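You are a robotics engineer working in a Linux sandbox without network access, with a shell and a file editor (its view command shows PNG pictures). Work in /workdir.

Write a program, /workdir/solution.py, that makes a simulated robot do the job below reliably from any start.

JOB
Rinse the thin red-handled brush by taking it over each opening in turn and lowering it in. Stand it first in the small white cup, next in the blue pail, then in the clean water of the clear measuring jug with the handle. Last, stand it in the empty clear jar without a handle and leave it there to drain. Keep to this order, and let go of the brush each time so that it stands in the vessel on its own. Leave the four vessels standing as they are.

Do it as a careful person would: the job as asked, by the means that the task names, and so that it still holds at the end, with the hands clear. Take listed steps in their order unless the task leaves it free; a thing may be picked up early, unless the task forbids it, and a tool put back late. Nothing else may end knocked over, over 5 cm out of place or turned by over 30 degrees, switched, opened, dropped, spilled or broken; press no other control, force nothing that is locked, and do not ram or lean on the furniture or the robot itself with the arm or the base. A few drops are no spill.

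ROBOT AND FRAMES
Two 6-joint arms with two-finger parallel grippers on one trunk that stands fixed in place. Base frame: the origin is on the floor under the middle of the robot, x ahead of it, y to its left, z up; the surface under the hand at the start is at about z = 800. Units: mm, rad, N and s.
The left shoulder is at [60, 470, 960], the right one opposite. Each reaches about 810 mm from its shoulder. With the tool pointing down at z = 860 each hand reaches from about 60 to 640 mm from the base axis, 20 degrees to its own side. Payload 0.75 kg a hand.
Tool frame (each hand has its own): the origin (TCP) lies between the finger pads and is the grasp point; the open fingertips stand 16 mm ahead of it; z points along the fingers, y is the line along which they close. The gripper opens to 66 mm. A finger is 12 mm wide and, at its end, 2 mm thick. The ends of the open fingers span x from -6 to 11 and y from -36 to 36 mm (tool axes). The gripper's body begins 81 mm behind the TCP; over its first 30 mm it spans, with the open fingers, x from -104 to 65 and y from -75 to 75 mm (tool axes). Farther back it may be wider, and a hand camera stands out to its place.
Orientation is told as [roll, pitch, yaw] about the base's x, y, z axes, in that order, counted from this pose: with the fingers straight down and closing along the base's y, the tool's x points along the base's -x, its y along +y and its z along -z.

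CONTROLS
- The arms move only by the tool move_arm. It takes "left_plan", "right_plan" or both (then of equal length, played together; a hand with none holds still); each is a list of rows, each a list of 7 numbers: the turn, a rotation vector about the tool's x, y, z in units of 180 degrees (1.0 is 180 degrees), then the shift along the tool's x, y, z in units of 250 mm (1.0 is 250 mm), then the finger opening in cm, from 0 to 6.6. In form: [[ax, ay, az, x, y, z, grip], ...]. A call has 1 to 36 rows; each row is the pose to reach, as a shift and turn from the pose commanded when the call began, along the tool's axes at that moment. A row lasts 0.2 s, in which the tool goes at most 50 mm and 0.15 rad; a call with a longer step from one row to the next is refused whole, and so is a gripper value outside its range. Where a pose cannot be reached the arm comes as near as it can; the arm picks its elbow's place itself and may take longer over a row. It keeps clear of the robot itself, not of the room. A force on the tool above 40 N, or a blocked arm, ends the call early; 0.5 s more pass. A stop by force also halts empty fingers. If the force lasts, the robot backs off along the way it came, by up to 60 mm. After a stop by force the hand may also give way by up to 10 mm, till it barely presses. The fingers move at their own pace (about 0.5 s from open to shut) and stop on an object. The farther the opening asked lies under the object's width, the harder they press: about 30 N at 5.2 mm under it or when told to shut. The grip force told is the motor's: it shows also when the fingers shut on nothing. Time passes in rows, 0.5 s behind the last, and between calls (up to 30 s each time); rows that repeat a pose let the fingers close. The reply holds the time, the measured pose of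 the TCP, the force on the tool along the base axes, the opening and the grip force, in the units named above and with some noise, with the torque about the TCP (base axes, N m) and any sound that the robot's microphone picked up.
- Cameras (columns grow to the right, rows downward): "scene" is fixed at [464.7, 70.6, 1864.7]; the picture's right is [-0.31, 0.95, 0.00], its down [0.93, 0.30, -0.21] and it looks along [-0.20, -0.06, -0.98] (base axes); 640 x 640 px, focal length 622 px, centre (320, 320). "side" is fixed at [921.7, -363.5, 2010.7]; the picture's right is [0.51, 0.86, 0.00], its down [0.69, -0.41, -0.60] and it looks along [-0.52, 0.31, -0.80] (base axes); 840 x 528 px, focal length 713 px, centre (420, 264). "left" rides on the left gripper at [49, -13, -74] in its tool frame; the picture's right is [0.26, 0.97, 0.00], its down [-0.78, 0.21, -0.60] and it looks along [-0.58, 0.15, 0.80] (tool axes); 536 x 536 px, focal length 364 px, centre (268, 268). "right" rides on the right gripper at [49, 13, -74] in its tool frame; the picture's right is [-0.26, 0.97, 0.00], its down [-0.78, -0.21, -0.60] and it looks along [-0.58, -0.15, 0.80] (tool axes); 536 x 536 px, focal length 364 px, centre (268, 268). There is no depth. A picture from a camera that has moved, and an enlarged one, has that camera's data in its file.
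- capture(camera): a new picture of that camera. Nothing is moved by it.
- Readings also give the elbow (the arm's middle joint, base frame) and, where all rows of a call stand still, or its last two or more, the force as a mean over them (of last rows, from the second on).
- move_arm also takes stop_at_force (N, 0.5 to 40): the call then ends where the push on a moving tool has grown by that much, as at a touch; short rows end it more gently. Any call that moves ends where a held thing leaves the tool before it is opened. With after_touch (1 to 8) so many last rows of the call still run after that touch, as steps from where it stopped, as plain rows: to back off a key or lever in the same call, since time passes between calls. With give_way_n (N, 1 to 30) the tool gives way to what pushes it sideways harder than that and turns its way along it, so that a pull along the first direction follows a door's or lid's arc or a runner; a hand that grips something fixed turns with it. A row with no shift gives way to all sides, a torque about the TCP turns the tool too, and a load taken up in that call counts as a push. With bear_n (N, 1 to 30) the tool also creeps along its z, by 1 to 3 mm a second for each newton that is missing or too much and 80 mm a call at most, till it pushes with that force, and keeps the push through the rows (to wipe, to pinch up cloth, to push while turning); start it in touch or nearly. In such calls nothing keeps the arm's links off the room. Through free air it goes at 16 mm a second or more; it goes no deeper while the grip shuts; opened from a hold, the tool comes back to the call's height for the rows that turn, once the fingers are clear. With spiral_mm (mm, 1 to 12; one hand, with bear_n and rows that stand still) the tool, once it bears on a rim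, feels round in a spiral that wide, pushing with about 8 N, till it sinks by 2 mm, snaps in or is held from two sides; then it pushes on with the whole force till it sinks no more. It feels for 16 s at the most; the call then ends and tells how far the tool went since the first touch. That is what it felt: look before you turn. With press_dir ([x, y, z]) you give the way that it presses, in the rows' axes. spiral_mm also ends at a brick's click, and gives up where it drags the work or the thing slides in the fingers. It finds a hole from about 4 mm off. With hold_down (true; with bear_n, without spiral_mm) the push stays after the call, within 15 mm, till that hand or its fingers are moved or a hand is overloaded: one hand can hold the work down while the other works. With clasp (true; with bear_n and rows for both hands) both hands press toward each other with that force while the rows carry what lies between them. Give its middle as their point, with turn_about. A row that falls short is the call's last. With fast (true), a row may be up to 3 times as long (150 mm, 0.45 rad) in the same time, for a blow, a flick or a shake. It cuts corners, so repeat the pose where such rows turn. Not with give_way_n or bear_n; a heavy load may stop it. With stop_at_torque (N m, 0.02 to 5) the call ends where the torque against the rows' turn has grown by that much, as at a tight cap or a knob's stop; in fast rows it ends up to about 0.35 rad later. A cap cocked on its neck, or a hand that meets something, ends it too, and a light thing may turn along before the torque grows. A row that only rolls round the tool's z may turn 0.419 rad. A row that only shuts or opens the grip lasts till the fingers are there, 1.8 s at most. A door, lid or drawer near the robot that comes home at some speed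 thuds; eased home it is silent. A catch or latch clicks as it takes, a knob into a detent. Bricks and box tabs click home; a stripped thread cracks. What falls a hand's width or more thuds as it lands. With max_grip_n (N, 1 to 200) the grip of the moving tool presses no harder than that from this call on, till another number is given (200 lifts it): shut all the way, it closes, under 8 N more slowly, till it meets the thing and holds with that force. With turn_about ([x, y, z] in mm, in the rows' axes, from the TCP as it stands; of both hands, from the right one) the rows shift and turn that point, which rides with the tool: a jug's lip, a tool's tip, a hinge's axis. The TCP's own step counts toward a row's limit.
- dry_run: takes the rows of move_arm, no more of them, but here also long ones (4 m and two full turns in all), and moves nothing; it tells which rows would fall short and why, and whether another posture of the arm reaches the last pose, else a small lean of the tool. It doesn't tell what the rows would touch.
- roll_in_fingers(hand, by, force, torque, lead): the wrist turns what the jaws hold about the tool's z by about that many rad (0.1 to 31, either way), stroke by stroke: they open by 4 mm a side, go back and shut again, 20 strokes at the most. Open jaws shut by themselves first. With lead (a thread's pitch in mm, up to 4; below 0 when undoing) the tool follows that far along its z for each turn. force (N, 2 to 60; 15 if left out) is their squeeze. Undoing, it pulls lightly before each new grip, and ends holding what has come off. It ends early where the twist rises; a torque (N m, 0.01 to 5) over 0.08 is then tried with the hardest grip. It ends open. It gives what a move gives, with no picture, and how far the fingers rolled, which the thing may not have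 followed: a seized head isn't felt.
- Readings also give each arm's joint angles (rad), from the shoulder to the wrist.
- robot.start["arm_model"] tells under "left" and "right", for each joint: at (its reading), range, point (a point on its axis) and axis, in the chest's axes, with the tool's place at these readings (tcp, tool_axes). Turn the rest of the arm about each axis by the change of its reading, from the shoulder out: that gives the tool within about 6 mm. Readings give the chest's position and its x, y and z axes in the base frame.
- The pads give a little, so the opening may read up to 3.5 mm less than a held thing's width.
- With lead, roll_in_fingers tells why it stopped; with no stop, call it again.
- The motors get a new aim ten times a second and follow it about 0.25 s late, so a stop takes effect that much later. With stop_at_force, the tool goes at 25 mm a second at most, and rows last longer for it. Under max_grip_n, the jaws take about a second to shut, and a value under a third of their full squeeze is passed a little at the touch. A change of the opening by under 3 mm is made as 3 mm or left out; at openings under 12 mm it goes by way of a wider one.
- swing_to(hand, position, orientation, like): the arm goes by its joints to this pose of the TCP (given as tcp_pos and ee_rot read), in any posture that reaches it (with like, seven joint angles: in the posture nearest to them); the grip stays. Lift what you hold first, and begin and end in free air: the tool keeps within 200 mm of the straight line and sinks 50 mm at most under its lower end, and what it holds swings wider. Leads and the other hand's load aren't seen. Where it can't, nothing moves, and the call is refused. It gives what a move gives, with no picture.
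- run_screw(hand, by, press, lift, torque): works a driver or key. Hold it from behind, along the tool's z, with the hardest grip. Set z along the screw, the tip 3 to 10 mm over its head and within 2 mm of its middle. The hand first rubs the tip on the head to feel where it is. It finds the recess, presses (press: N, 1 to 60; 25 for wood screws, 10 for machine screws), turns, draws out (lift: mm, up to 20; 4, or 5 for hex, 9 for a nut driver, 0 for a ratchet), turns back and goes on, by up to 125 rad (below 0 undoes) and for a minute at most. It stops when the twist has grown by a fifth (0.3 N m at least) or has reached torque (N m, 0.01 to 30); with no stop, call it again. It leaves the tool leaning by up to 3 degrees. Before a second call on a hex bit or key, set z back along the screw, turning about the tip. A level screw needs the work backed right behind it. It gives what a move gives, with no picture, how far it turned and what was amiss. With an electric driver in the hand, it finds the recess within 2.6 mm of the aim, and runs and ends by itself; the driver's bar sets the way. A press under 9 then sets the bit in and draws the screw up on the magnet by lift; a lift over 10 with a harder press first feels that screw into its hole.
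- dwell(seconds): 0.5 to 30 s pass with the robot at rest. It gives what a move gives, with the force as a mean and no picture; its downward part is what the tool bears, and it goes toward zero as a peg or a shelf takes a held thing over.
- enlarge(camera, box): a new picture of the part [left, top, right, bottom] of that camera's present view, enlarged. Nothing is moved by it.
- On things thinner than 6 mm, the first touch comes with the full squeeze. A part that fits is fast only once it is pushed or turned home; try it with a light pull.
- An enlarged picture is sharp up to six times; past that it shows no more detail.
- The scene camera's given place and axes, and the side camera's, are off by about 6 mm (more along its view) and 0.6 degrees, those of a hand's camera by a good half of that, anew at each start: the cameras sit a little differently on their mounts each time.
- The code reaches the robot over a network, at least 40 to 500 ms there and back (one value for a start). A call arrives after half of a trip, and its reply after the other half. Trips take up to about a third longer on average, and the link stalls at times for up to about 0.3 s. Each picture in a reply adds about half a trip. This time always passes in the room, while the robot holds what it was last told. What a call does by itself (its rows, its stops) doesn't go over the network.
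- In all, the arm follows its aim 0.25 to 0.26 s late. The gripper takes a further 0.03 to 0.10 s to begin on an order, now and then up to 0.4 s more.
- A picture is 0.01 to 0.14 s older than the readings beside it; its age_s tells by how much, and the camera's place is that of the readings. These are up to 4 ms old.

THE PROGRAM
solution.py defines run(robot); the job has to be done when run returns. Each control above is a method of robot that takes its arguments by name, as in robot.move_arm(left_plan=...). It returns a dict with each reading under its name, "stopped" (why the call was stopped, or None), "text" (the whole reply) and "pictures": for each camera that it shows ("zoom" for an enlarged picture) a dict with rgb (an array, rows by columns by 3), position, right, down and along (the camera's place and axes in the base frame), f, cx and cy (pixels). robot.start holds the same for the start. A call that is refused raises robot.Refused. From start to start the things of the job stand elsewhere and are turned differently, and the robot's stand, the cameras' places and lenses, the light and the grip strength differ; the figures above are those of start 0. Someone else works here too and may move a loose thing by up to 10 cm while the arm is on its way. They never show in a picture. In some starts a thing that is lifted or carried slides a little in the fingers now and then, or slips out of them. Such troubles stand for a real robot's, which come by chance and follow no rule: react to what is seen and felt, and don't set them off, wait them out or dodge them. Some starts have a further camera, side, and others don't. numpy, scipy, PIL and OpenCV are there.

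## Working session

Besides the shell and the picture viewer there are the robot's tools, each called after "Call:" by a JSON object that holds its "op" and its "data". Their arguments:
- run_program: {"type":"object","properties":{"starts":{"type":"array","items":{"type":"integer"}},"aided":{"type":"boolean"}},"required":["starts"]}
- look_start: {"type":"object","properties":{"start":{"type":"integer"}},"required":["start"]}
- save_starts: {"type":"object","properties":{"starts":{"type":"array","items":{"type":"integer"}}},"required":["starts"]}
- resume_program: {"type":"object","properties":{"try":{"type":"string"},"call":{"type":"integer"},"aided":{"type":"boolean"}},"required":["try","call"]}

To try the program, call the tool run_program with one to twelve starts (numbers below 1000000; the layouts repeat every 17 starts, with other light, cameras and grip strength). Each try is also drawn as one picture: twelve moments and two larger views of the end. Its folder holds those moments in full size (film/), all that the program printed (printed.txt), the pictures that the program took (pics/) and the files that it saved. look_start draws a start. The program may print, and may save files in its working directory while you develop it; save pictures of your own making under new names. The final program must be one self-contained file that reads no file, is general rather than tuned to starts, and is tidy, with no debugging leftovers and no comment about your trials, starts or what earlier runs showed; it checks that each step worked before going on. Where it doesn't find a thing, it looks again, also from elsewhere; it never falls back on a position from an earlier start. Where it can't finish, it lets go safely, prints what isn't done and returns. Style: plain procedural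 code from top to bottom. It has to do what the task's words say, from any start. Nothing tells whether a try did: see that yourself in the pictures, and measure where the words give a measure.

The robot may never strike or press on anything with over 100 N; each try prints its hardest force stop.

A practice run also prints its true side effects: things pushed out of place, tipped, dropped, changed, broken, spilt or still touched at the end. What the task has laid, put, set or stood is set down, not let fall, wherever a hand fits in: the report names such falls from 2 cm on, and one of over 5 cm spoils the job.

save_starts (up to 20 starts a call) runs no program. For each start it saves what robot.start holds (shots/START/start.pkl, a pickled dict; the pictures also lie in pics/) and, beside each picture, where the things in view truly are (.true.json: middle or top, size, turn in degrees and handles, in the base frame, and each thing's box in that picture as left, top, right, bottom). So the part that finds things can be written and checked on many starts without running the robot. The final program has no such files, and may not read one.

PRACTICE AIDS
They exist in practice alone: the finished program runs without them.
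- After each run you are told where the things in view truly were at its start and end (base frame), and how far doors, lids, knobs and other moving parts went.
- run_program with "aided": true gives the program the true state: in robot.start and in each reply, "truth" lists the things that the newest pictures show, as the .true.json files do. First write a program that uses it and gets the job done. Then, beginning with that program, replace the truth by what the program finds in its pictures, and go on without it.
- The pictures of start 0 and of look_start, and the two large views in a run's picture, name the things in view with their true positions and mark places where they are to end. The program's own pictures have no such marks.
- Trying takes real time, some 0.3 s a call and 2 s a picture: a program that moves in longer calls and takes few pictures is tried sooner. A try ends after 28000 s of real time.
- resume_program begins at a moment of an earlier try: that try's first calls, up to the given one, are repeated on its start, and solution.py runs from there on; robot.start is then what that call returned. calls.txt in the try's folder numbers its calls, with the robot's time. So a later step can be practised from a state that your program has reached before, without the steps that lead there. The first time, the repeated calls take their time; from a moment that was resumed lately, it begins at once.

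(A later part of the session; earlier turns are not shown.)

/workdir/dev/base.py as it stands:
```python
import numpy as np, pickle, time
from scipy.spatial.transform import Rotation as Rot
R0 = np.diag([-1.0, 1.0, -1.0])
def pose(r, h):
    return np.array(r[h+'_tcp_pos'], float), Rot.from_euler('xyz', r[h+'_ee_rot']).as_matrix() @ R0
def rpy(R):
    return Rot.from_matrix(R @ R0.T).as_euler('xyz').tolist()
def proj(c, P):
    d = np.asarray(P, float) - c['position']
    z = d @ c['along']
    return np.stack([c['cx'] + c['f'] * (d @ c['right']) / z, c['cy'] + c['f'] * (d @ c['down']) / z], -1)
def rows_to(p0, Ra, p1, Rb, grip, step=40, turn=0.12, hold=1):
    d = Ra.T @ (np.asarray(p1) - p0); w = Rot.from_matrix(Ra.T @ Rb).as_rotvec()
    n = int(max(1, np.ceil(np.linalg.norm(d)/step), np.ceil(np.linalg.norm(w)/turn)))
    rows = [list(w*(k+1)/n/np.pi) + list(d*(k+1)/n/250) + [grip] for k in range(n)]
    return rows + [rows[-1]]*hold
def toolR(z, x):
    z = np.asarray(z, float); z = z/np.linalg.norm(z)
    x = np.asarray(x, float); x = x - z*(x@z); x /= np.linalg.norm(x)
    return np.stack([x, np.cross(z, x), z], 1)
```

View /workdir/dev/a.png

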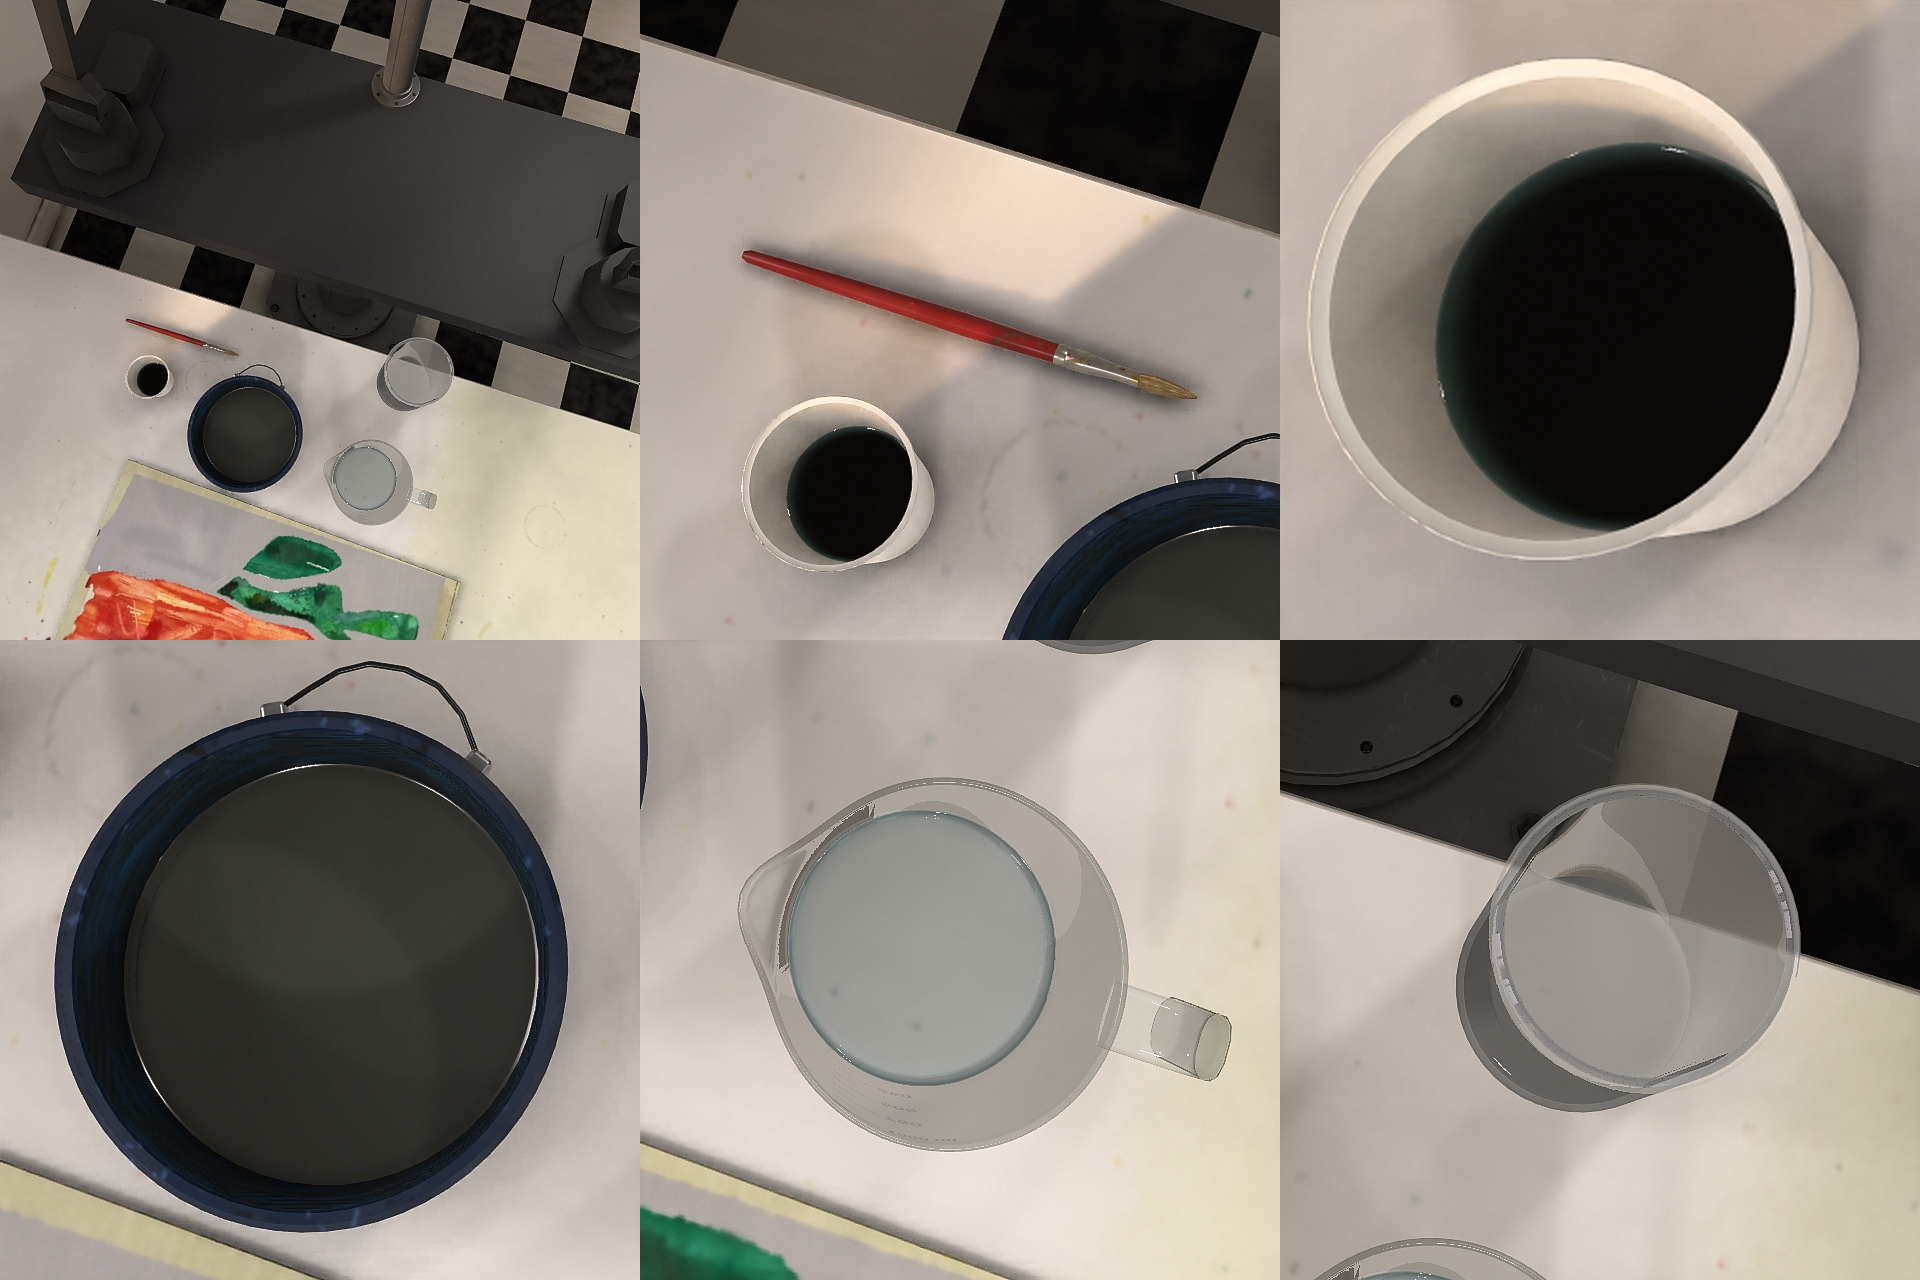

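View /workdir/dev/b.png

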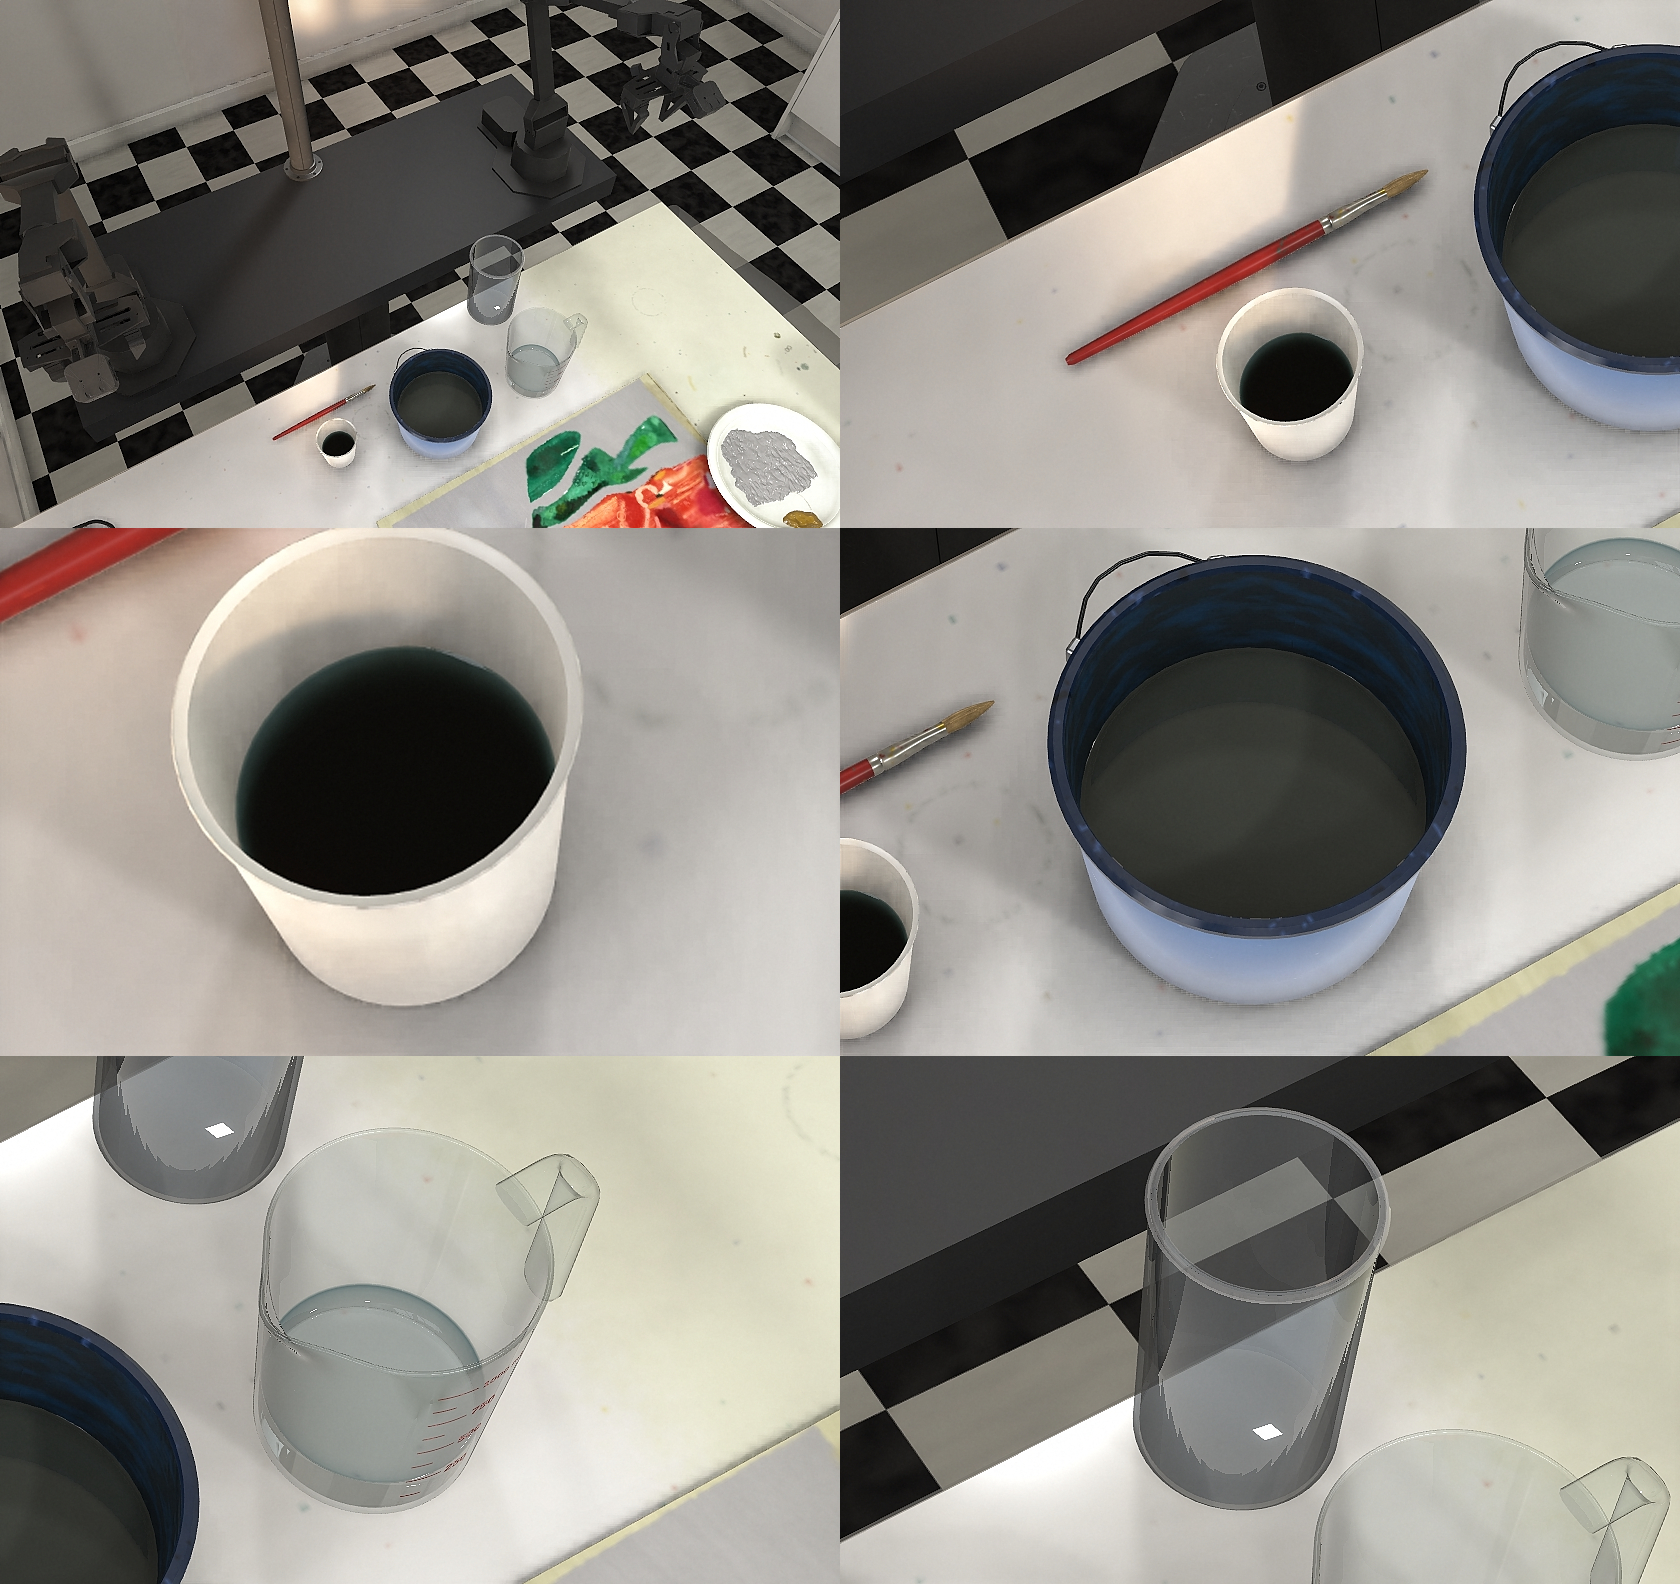

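```bash
cd /workdir; python3 -c "
import pickle
L=pickle.load(open('runs/002_start0/log.pkl','rb'))
for n,r in L[:3]: print(n, r['truth'], {k:{a:b for a,b in v.items() if a!='rgb'} for k,v in r['pictures'].items()})
"; cat shots/0/pics/000_right.true.json; echo; cat shots/0/pics/000_left.true.json
python3 -c "
from PIL import Image
W=Image.new('RGB',(536*4,536*3))
for j,i in enumerate(range(1,7)):
    W.paste(Image.open(f'shots/{i}/pics/000_right.png'),((j%2)*1072,(j//2)*536))
    W.paste(Image.open(f'shots/{i}/pics/000_left.png'),((j%2)*1072+536,(j//2)*536))
W.save(f'dev/a.png')
"
```

```text
scene [{'name': 'red round brush', 'centre': [350.0, -220.0, 805.0], 'size': [210.0, 10.0, 10.0], 'yaw': 90.0, 'tilt': 1, 'foot_top_z': [798.0, 812.0]}, {'name': 'mixing cup', 'centre': [434.0, -233.0, 836.0], 'size': [71.0, 69.0, 71.0], 'yaw': 59.0, 'tilt': 0, 'foot_top_z': [800.0, 871.0]}, {'name': 'water pail', 'centre': [468.0, -50.0, 856.0], 'size': [168.0, 172.0, 112.0], 'yaw': 90.0, 'tilt': 0, 'foot_top_z': [800.0, 912.0]}, {'name': 'measuring jug', 'centre': [480.0, 165.0, 872.0], 'size': [173.0, 120.0, 145.0], 'yaw': 90.0, 'tilt': 0, 'foot_top_z': [800.0, 945.0], 'handles': [[480.0, 245.0, 880.0]]}, {'name': 'clear water jar', 'centre': [310.0, 169.0, 885.0], 'size': [98.0, 96.0, 170.0], 'yaw': 101.0, 'tilt': 0, 'foot_top_z': [800.0, 970.0]}] {'scene': {'position': array([ 464.7,   70.6, 1864.7]), 'right': array([-0.3053,  0.9523,  0.    ]), 'down': array([ 0.9311,  0.2985, -0.2095]), 'along': array([-0.1995, -0.064 , -0.9778]), 'f': 621.6, 'cx': 320.0, 'cy': 320.0, 'age_s': 0.065}}
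scene red round brush [{'name': 'red round brush', 'centre': [350.0, -220.0, 805.0], 'size': [210.0, 10.0, 10.0], 'yaw': 90.0, 'tilt': 1, 'foot_top_z': [798.0, 812.0]}, {'name': 'mixing cup', 'centre': [434.0, -233.0, 836.0], 'size': [71.0, 69.0, 71.0], 'yaw': 59.0, 'tilt': 0, 'foot_top_z': [800.0, 871.0]}, {'name': 'water pail', 'centre': [468.0, -50.0, 856.0], 'size': [168.0, 172.0, 112.0], 'yaw': 90.0, 'tilt': 0, 'foot_top_z': [800.0, 912.0]}, {'name': 'measuring jug', 'centre': [480.0, 165.0, 872.0], 'size': [173.0, 120.0, 145.0], 'yaw': 90.0, 'tilt': 0, 'foot_top_z': [800.0, 945.0], 'handles': [[480.0, 245.0, 880.0]]}, {'name': 'clear water jar', 'centre': [310.0, 169.0, 885.0], 'size': [98.0, 96.0, 170.0], 'yaw': 101.0, 'tilt': 0, 'foot_top_z': [800.0, 970.0]}] {'zoom': {'position': array([ 464.7,   70.6, 1864.7]), 'right': array([-0.3053,  0.9523,  0.    ]), 'down': array([ 0.9311,  0.2985, -0.2095]), 'along': array([-0.1995, -0.064 , -0.9778]), 'f': 2486.5, 'cx': 880.0, 'cy': 256.0, 'age_s': 0.075}}
scene mixing cup [{'name': 'red round brush', 'centre': [350.0, -220.0, 805.0], 'size': [210.0, 10.0, 10.0], 'yaw': 90.0, 'tilt': 1, 'foot_top_z': [798.0, 812.0]}, {'name': 'mixing cup', 'centre': [434.0, -233.0, 836.0], 'size': [71.0, 69.0, 71.0], 'yaw': 59.0, 'tilt': 0, 'foot_top_z': [800.0, 871.0]}, {'name': 'water pail', 'centre': [468.0, -50.0, 856.0], 'size': [168.0, 172.0, 112.0], 'yaw': 90.0, 'tilt': 0, 'foot_top_z': [800.0, 912.0]}, {'name': 'measuring jug', 'centre': [480.0, 165.0, 872.0], 'size': [173.0, 120.0, 145.0], 'yaw': 90.0, 'tilt': 0, 'foot_top_z': [800.0, 945.0], 'handles': [[480.0, 245.0, 880.0]]}, {'name': 'clear water jar', 'centre': [310.0, 169.0, 885.0], 'size': [98.0, 96.0, 170.0], 'yaw': 101.0, 'tilt': 0, 'foot_top_z': [800.0, 970.0]}] {'zoom':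 {'position': array([ 464.7,   70.6, 1864.7]), 'right': array([-0.3053,  0.9523,  0.    ]), 'down': array([ 0.9311,  0.2985, -0.2095]), 'along': array([-0.1995, -0.064 , -0.9778]), 'f': 7104.2, 'cx': 2251.4, 'cy': -342.9, 'age_s': 0.086}}
{"time_s": 0.0, "things": [{"name": "red round brush", "centre": [350.0, -220.0, 805.0], "size": [210.0, 10.0, 10.0], "yaw": 90.0, "tilt": 1, "foot_top_z": [798.0, 812.0], "box": [144, 136, 311, 187]}, {"name": "mixing cup", "centre": [434.0, -233.0, 836.0], "size": [71.0, 69.0, 71.0], "yaw": 59.0, "tilt": 0, "foot_top_z": [800.0, 871.0], "box": [202, 206, 262, 276]}, {"name": "water pail", "centre": [468.0, -50.0, 856.0], "size": [168.0, 172.0, 112.0], "yaw": 90.0, "tilt": 0, "foot_top_z": [800.0, 912.0], "box": [320, 157, 463, 322]}, {"name": "measuring jug", "centre": [480.0, 165.0, 872.0], "size": [173.0, 120.0, 145.0], "yaw": 90.0, "tilt": 0, "foot_top_z": [800.0, 945.0], "handles": [[480.0, 245.0, 880.0]], "box": [520, 149, 536, 164]}, {"name": "clear water jar", "centre": [310.0, 169.0, 885.0], "size": [98.0, 96.0, 170.0], "yaw": 101.0, "tilt": 0, "foot_top_z": [800.0, 970.0]}, {"name": "pail's wire loop", "centre": [372.0, -55.0, 898.0], "moves": "turns", "axis": [-0.07, 1.0, 0.0], "pivot": [391.0, -92.0, 898.0], "now": -0.0, "shut_open": [0.0, 85.0], "box": [350, 159, 405, 197]}]}
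{"time_s": 0.0, "things": [{"name": "red round brush", "centre": [350.0, -220.0, 805.0], "size": [210.0, 10.0, 10.0], "yaw": 90.0, "tilt": 1, "foot_top_z": [798.0, 812.0], "box": [0, 70, 39, 84]}, {"name": "mixing cup", "centre": [434.0, -233.0, 836.0], "size": [71.0, 69.0, 71.0], "yaw": 59.0, "tilt": 0, "foot_top_z": [800.0, 871.0]}, {"name": "water pail", "centre": [468.0, -50.0, 856.0], "size": [168.0, 172.0, 112.0], "yaw": 90.0, "tilt": 0, "foot_top_z": [800.0, 912.0], "box": [0, 138, 166, 303]}, {"name": "measuring jug", "centre": [480.0, 165.0, 872.0], "size": [173.0, 120.0, 145.0], "yaw": 90.0, "tilt": 0, "foot_top_z": [800.0, 945.0], "handles": [[480.0, 245.0, 880.0]], "box": [191, 198, 344, 339]}, {"name": "clear water jar", "centre": [310.0, 169.0, 885.0], "size": [98.0, 96.0, 170.0], "yaw": 101.0, "tilt": 0, "foot_top_z": [800.0, 970.0], "box": [264, 60, 400, 225]}, {"name": "pail's wire loop", "centre": [372.0, -55.0, 898.0], "moves": "turns", "axis": [-0.07, 1.0, 0.0], "pivot": [391.0, -92.0, 898.0], "now": -0.0, "shut_open": [0.0, 85.0], "box": [25, 135, 105, 166]}]}
```

View /workdir/dev/a.png

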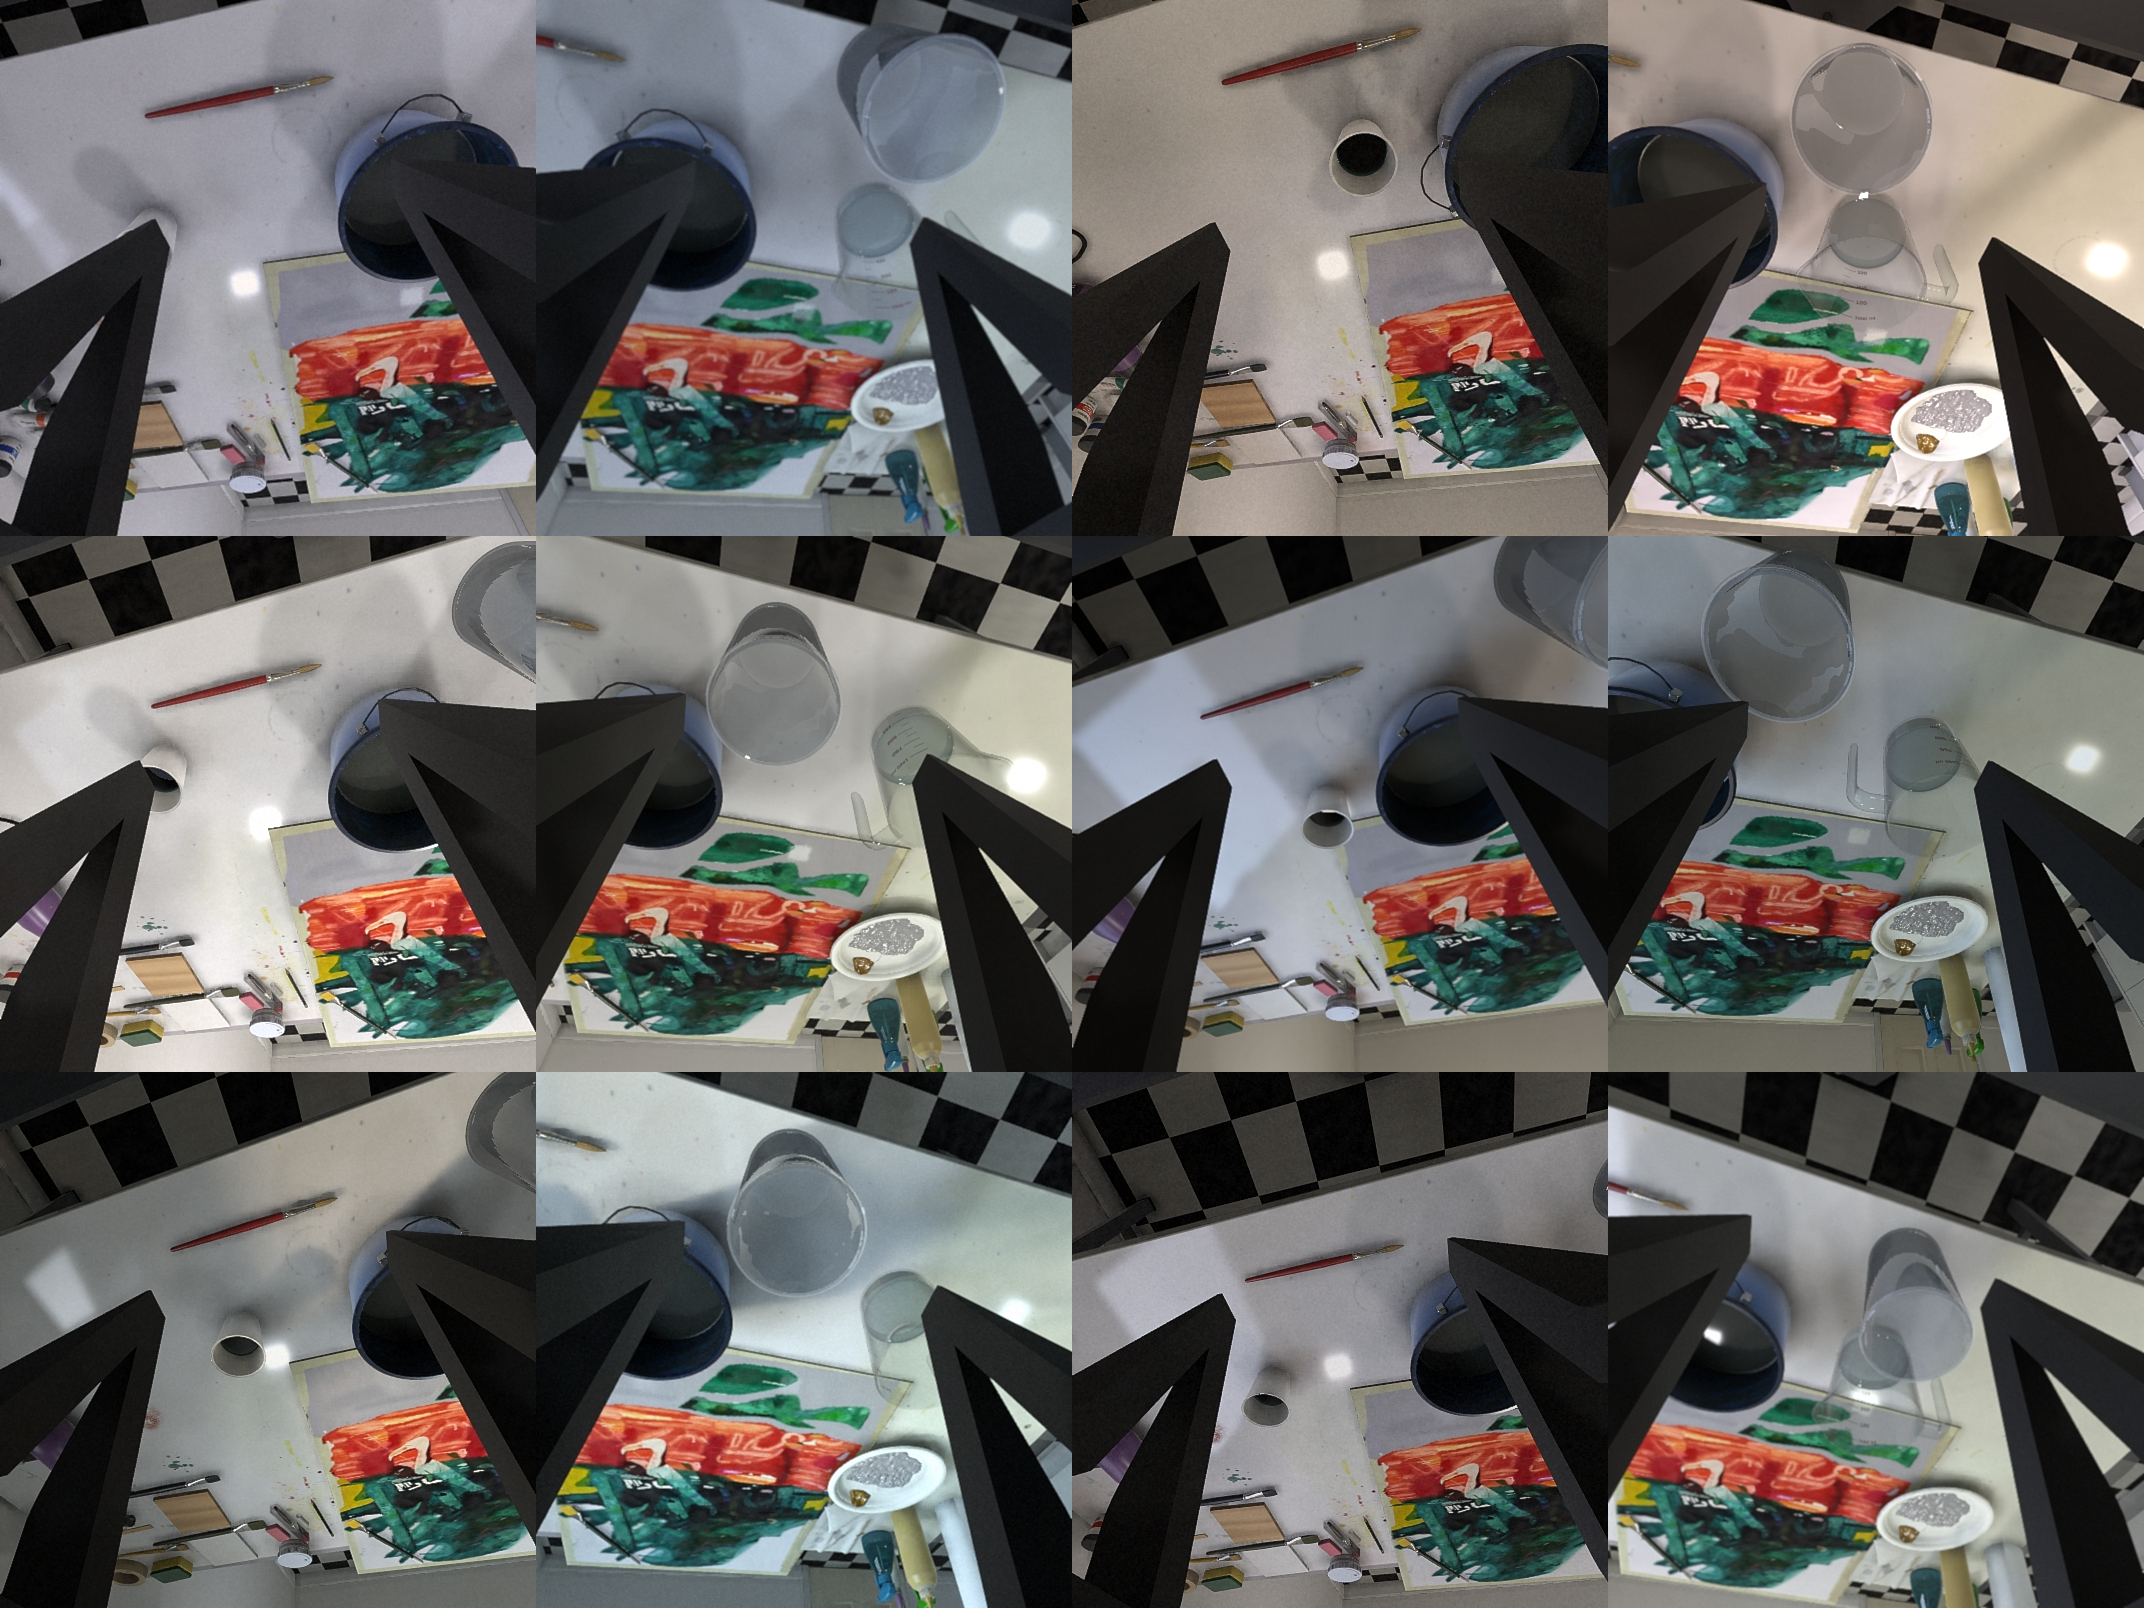

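```bash
cd /workdir; cat > dev/prof.py <<'E'
import sys; sys.path.insert(0,'dev')
from base import *
import cv2
from scipy.ndimage import map_coordinates, gaussian_filter
from scipy.optimize import minimize
L=dict(pickle.load(open('runs/002_start0/log.pkl','rb')))
V={'mixing cup':(434,-233,871,35),'water pail':(470,-50,912,86),'measuring jug':(480,150,945,60),'clear water jar':(310,169,970,48)}
th=np.linspace(0,2*np.pi,240,endpoint=False)
def grads(c,s=1.0):
    g=np.log(c['rgb'].astype(float).mean(2)+10)
    return gaussian_filter(g,s,order=(0,1)),gaussian_filter(g,s,order=(1,0))
def score(c,G,x,y,z,r):
    u=proj(c,np.stack([x+r*np.cos(th),y+r*np.sin(th),z+0*th],1))
    t=np.roll(u,-1,0)-np.roll(u,1,0); t/=np.linalg.norm(t,axis=1)[:,None]
    gx=map_coordinates(G[0],u.T[::-1],order=1); gy=map_coordinates(G[1],u.T[::-1],order=1)
    n=np.abs(gx*t[:,1]-gy*t[:,0]); m=np.hypot(gx,gy)
    return np.mean((n/(m+0.004))**4)
out=[]
for name,(x,y,z,r) in V.items():
    row=[]
    for cam in ('scene','side'):
        c=L[cam+' '+name]['pictures']['zoom']; G=grads(c,c['f']/1500)
        best=max((score(c,G,x+dx,y+dy,z,r+dr),dx,dy,dr) for dx in np.arange(-20,20,1.) for dy in np.arange(-20,20,1.) for dr in (-2,-1,0,1))
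        G=grads(c,c['f']/3000)
        o=minimize(lambda p:-score(c,G,x+p[0],y+p[1],z,r+p[2]),best[1:],method='Nelder-Mead',options=dict(initial_simplex=np.array(best[1:])+np.vstack([np.zeros(3),np.eye(3)*.5])))
        print(name,cam,best,o.x,o.fun, 'r=',r+o.x[2])
        rs=np.arange(r*0.6,r+4,0.25); zs=np.arange(z+4,796,-1.)
        M=np.array([[score(c,G,x+o.x[0],y+o.x[1],zz,rr) for rr in rs] for zz in zs])
        from scipy.ndimage import maximum_filter
        pk=np.argwhere((M==maximum_filter(M,(7,5)))&(M>0.15))
        print('   ',sorted([(round(M[i,j],2),zs[i]-800,round(rs[j],2)) for i,j in pk],reverse=True)[:9].__repr__().replace('np.float64',''))
E
python3 dev/prof.py
```

```text
mixing cup scene (np.float64(0.5611836227980684), np.float64(1.0), np.float64(4.0), -2) [ 1.04736729  3.9208426  -2.37723245] -0.7415840111162327 r= 32.62276754968419
    [((0.73), (71.0), (32.5)), ((0.66), (41.0), (26.5)), ((0.65), (43.0), (25.75)), ((0.54), (18.0), (29.25)), ((0.53), (22.0), (28.5)), ((0.45), (60.0), (30.0)), ((0.41), (72.0), (35.5)), ((0.36), (66.0), (34.25)), ((0.26), (53.0), (38.25))]
mixing cup side (np.float64(0.5204544241206113), np.float64(-3.0), np.float64(-4.0), -2) [-2.83984654 -3.82591798 -2.26059686] -0.689370231078865 r= 32.739403137063505
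    [((0.69), (71.0), (32.75)), ((0.55), (44.0), (24.25)), ((0.54), (46.0), (23.25)), ((0.52), (72.0), (35.5)), ((0.52), (30.0), (29.5)), ((0.51), (75.0), (34.25)), ((0.51), (39.0), (26.25)), ((0.44), (16.0), (30.5)), ((0.4), (64.0), (30.5))]
water pail scene (np.float64(0.9167260573815548), np.float64(1.0), np.float64(4.0), 1) [0.7210912  3.62702472 1.11749655] -0.9576420331283272 r= 87.11749654821472
    [((0.96), (112.0), (87.1)), ((0.9), (52.0), (74.85)), ((0.87), (114.0), (80.85)), ((0.62), (33.0), (78.1)), ((0.59), (84.0), (86.85)), ((0.58), (73.0), (74.6)), ((0.57), (115.0), (84.6)), ((0.57), (0.0), (84.1)), ((0.55), (85.0), (74.85))]
water pail side (np.float64(0.8536408258675611), np.float64(-3.0), np.float64(-4.0), 1) [-2.60413821 -4.11343402  1.52431697] -0.9312111344192534 r= 87.52431697059984
    [((0.93), (112.0), (87.6)), ((0.88), (115.0), (81.1)), ((0.66), (116.0), (85.35)), ((0.63), (106.0), (85.6)), ((0.57), (53.0), (74.35)), ((0.53), (101.0), (84.35)), ((0.5), (110.0), (83.1)), ((0.49), (36.0), (82.85)), ((0.49), (4.0), (72.6))]
measuring jug scene (np.float64(0.667257226389468), np.float64(0.0), np.float64(3.0), 0) [ 0.45058899  3.08797836 -0.257757  ] -0.7939734159363743 r= 59.74224299604652
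    [((0.79), (145.0), (59.75)), ((0.73), (36.0), (48.75)), ((0.71), (26.0), (49.75)), ((0.66), (26.0), (48.5)), ((0.64), (16.0), (49.75)), ((0.64), (12.0), (48.0)), ((0.64), (7.0), (50.5)), ((0.62), (15.0), (50.75)), ((0.58), (-1.0), (49.5))]
measuring jug side (np.float64(0.3681019633062742), np.float64(-3.0), np.float64(-4.0), 0) [-3.11410229 -3.69233713  0.061401  ] -0.6145306744666337 r= 60.06140099982786
    [((0.71), (31.0), (49.75)), ((0.61), (145.0), (60.0)), ((0.52), (8.0), (50.25)), ((0.5), (27.0), (51.5)), ((0.49), (5.0), (52.0)), ((0.46), (25.0), (52.75)), ((0.44), (145.0), (57.5)), ((0.44), (3.0), (51.0)), ((0.41), (18.0), (55.0))]
clear water jar scene (np.float64(0.614552599529714), np.float64(0.0), np.float64(3.0), 1) [-0.01714329  2.62872146  1.63128158] -0.7373629667839042 r= 49.63128157506404
    [((0.73), (170.0), (49.55)), ((0.71), (160.0), (50.3)), ((0.68), (165.0), (50.8)), ((0.56), (4.0), (43.8)), ((0.55), (152.0), (49.55)), ((0.55), (2.0), (47.05)), ((0.54), (173.0), (47.05)), ((0.53), (8.0), (47.3)), ((0.47), (157.0), (48.3))]
clear water jar side (np.float64(0.7384425546793498), np.float64(-6.0), np.float64(-4.0), 0) [-5.59718717 -4.73267552  0.20194582] -0.7423437456430965 r= 48.201945821673156
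    [((0.73), (170.0), (48.3)), ((0.68), (166.0), (49.05)), ((0.5), (168.0), (51.55)), ((0.48), (0.0), (45.3)), ((0.46), (174.0), (45.8)), ((0.45), (162.0), (51.8)), ((0.45), (-2.0), (44.55)), ((0.43), (161.0), (46.8)), ((0.38), (154.0), (42.05))]
```

```bash
cd /workdir; cat > dev/kin0.py <<'E'
import sys; sys.path.insert(0,'dev')
from base import *
np.set_printoptions(precision=3,suppress=True)
for st in (0,10):
  s=pickle.load(open(f'shots/{st}/start.pkl','rb'))
  for h in ('left','right'):
    m=s['arm_model'][h]
    R=np.eye(3); t=np.zeros(3)
    print(h)
    for q,p,a in zip(m['at'],m['point'],m['axis']):
        p=np.array(p);a=np.array(a)
        print('  ',R@p+t,R@a)
        Q=Rot.from_rotvec(-q*a).as_matrix()
        t=t+R@(p-Q@p); R=R@Q
    print('  tcp',R@np.array(m['tcp'])+t,'\n',R@np.array(m['tool_axes']).T)
    c=s['pictures'][h]; p,Rt=pose(s,h)
    print('  cam',Rt.T@(c['position']-p),Rt.T@c['right'],Rt.T@c['down'],Rt.T@c['along'])
E
python3 dev/kin0.py
```

```text
left
   [ 60. 470. -48.] [ 0.  0. -1.]
   [ 60. 470.   0.] [-0.  1.  0.]
   [ 60. 470.   0.] [0. 0. 0.]
   [119.537 470.047 299.997] [-0.  1.  0.]
   [119.598 470.046 499.98 ] [-0.  0. -1.]
   [119.547 469.978 600.031] [-0.  1.  0.]
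   [119.533 469.96  704.838] [-0.  0. -1.]
  tcp [119.399 470.027 799.844] 
 [[ 1.     0.001 -0.001]
 [-0.001  1.    -0.   ]
 [ 0.001  0.     1.   ]]
  cam [ 48.968 -12.69  -73.7  ] [0.256 0.967 0.002] [-0.775  0.206 -0.598] [-0.578  0.152  0.802]
right
   [  60.  -470.   -48.1] [0. 0. 1.]
   [  60. -470.    0.] [-0.  1.  0.]
   [  60. -470.    0.] [0. 0. 0.]
   [ 119.584 -469.995  300.018] [-0.  1.  0.]
   [ 119.522 -470.029  499.975] [-0. -0.  1.]
   [ 119.61  -470.063  599.977] [-0.  1.  0.]
   [ 119.606 -469.998  704.687] [0. 0. 1.]
  tcp [ 119.526 -469.97   799.695] 
 [[ 1.    -0.001 -0.001]
 [ 0.001  1.     0.   ]
 [ 0.001 -0.     1.   ]]
  cam [ 48.087  11.917 -73.213] [-0.257  0.966 -0.001] [-0.774 -0.206 -0.598] [-0.578 -0.153  0.801]
left
   [ 60.  470.  -48.1] [ 0.  0. -1.]
   [ 60. 470.  -0.] [-0.  1.  0.]
   [ 60. 470.  -0.] [0. 0. 0.]
   [119.591 469.98  299.962] [-0.  1.  0.]
   [119.603 470.039 499.913] [-0.  0. -1.]
   [119.562 469.968 599.905] [ 0.  1. -0.]
   [119.486 469.964 704.606] [-0. -0. -1.]
  tcp [119.472 470.05  799.608] 
 [[ 1.     0.001 -0.001]
 [-0.001  1.     0.   ]
 [ 0.001 -0.     1.   ]]
  cam [ 48.469 -12.847 -73.633] [ 0.255  0.967 -0.001] [-0.776  0.204 -0.597] [-0.577  0.153  0.802]
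right
   [  60. -470.  -48.] [0. 0. 1.]
   [  60. -470.    0.] [0. 1. 0.]
   [  60. -470.    0.] [0. 0. 0.]
   [ 119.562 -469.992  299.982] [0. 1. 0.]
   [ 119.571 -469.993  500.04 ] [ 0. -0.  1.]
   [ 119.659 -469.956  600.005] [-0.  1. -0.]
   [ 119.704 -469.999  704.711] [0. 0. 1.]
  tcp [ 119.672 -470.012  799.715] 
 [[ 1.    -0.001 -0.001]
 [ 0.001  1.     0.   ]
 [ 0.001 -0.     1.   ]]
  cam [ 48.489  11.693 -72.942] [-0.256  0.967  0.   ] [-0.776 -0.205 -0.597] [-0.577 -0.153  0.802]
```

```bash
cd /workdir; cat >> dev/base.py <<'E'
SH = {'left': np.array([60., 470, 960]), 'right': np.array([60., -470, 960])}
SG = {'left': -1, 'right': 1}
def ik(h, p, R, flip=False):
    w = np.asarray(p) - 199.7*R[:, 2] - SH[h]
    a = np.arctan2(w[1], w[0]); r = np.hypot(w[0], w[1]); d = np.linalg.norm(w)
    L1, L2, off = np.hypot(59.6, 300), 300., np.arctan2(59.6, 300)
    c = (d*d - L1*L1 - L2*L2)/(2*L1*L2)
    if abs(c) > 1: return None
    e = np.arccos(c)
    q2 = np.arctan2(r, w[2]) - np.arctan2(L2*np.sin(e), L1+L2*c) - off
    q3 = e + off
    M = Rot.from_euler('ZY', [a, q2+q3]).as_matrix().T @ R
    q4, q5, q6 = Rot.from_matrix(M).as_euler('ZYZ')
    if flip:
        q4 = (q4 + 2*np.pi) % (2*np.pi) - np.pi; q6 = (q6 + 2*np.pi) % (2*np.pi) - np.pi; q5 = -q5
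    s = SG[h]
    return np.array([s*a, q2, 0, q3, s*q4, q5, s*q6])
def okq(q):
    return q is not None and abs(q[4]) < 2.9 and abs(q[6]) < 2.9 and -1.7 < q[5] < 2.1 and q[1] < 1.15 and 0.45 < q[3] < 3
def aim(tilt, az, roll):
    t, a = np.radians(tilt), np.radians(az)
    R = Rot.from_euler('ZY', [a, -t]).as_matrix() @ R0
    return R @ Rot.from_euler('z', np.radians(roll)).as_matrix()
E
cat > dev/p2.py <<'E'
def run(robot):
    log = []
    r = robot.start
    T = {t['name']: t for t in r['truth']}
    log.append(('start', r))
    def park():
        for h, y in (('left', 480), ('right', -480)):
            robot.swing_to(hand=h, position=[300, y, 1150], orientation=[0, 0, 0])
    park()
    c = robot.capture(camera='scene'); log.append(('scene', c))
    pail = np.array(T['water pail']['centre']); 
    rng = np.random.default_rng(1)
    for h in ('right', 'left'):
        tgt = pail + ([-20, -90, 0] if h == 'right' else [-40, 100, 30])
        n = 0
        while n < 12:
            R = aim(rng.uniform(0, 55), rng.uniform(-100, 100) + 45*SG[h], rng.choice([0, 0, 180, 90, -90]) + rng.uniform(-30, 30))
            look = R @ np.array([-0.4, 0, 0.9])
            if look[2] > -0.5: continue
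            p = tgt - look*rng.uniform(220, 300)
            if p[2] < 1060: continue
            q = ik(h, p, R)
            if not okq(q) or q[5] < 0.3: continue
            try:
                r = robot.swing_to(hand=h, position=p.tolist(), orientation=rpy(R), like=q.tolist())
            except robot.Refused as e:
                print('refused', e); continue
            n += 1
            pm, Rm = pose(r, h)
            print(h, r['clock'], np.round(pm-p, 1), np.round(np.degrees(Rot.from_matrix(Rm@R.T).as_rotvec()), 1), np.round(q, 2), r[h+'_joint angles'], r[h+'_ft_force'], r['stopped'])
            c = robot.capture(camera=h); c.update({k: v for k, v in r.items() if k not in c})
            log.append((h, c))
        park()
    pickle.dump(log, open('log.pkl', 'wb'))
E
cat dev/base.py dev/p2.py > solution.py; python3 -c "
import sys; sys.path.insert(0,'dev')
from base import *
s=pickle.load(open('shots/0/start.pkl','rb'))
for h in SH: print(ik(h,*pose(s,h)), s[h+'_joint angles'])
print(aim(45,0,0))"
```

```text
[ 1.04605387e+00  3.19870335e-01  0.00000000e+00  8.01837436e-01
 -1.32185274e-03  2.03190941e+00  1.04544533e+00] [1.045, 0.321, 0.0, 0.801, 0.0, 2.032, 1.045]
[ 1.04293064e+00  2.45758295e-01  0.00000000e+00  9.17173461e-01
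 -2.76459087e-05  1.99255323e+00  1.04087750e+00] [1.042, 0.244, 0.0, 0.918, 0.0, 1.993, 1.04]
[[-0.70710678  0.          0.70710678]
 [ 0.          1.          0.        ]
 [-0.70710678  0.         -0.70710678]]
```

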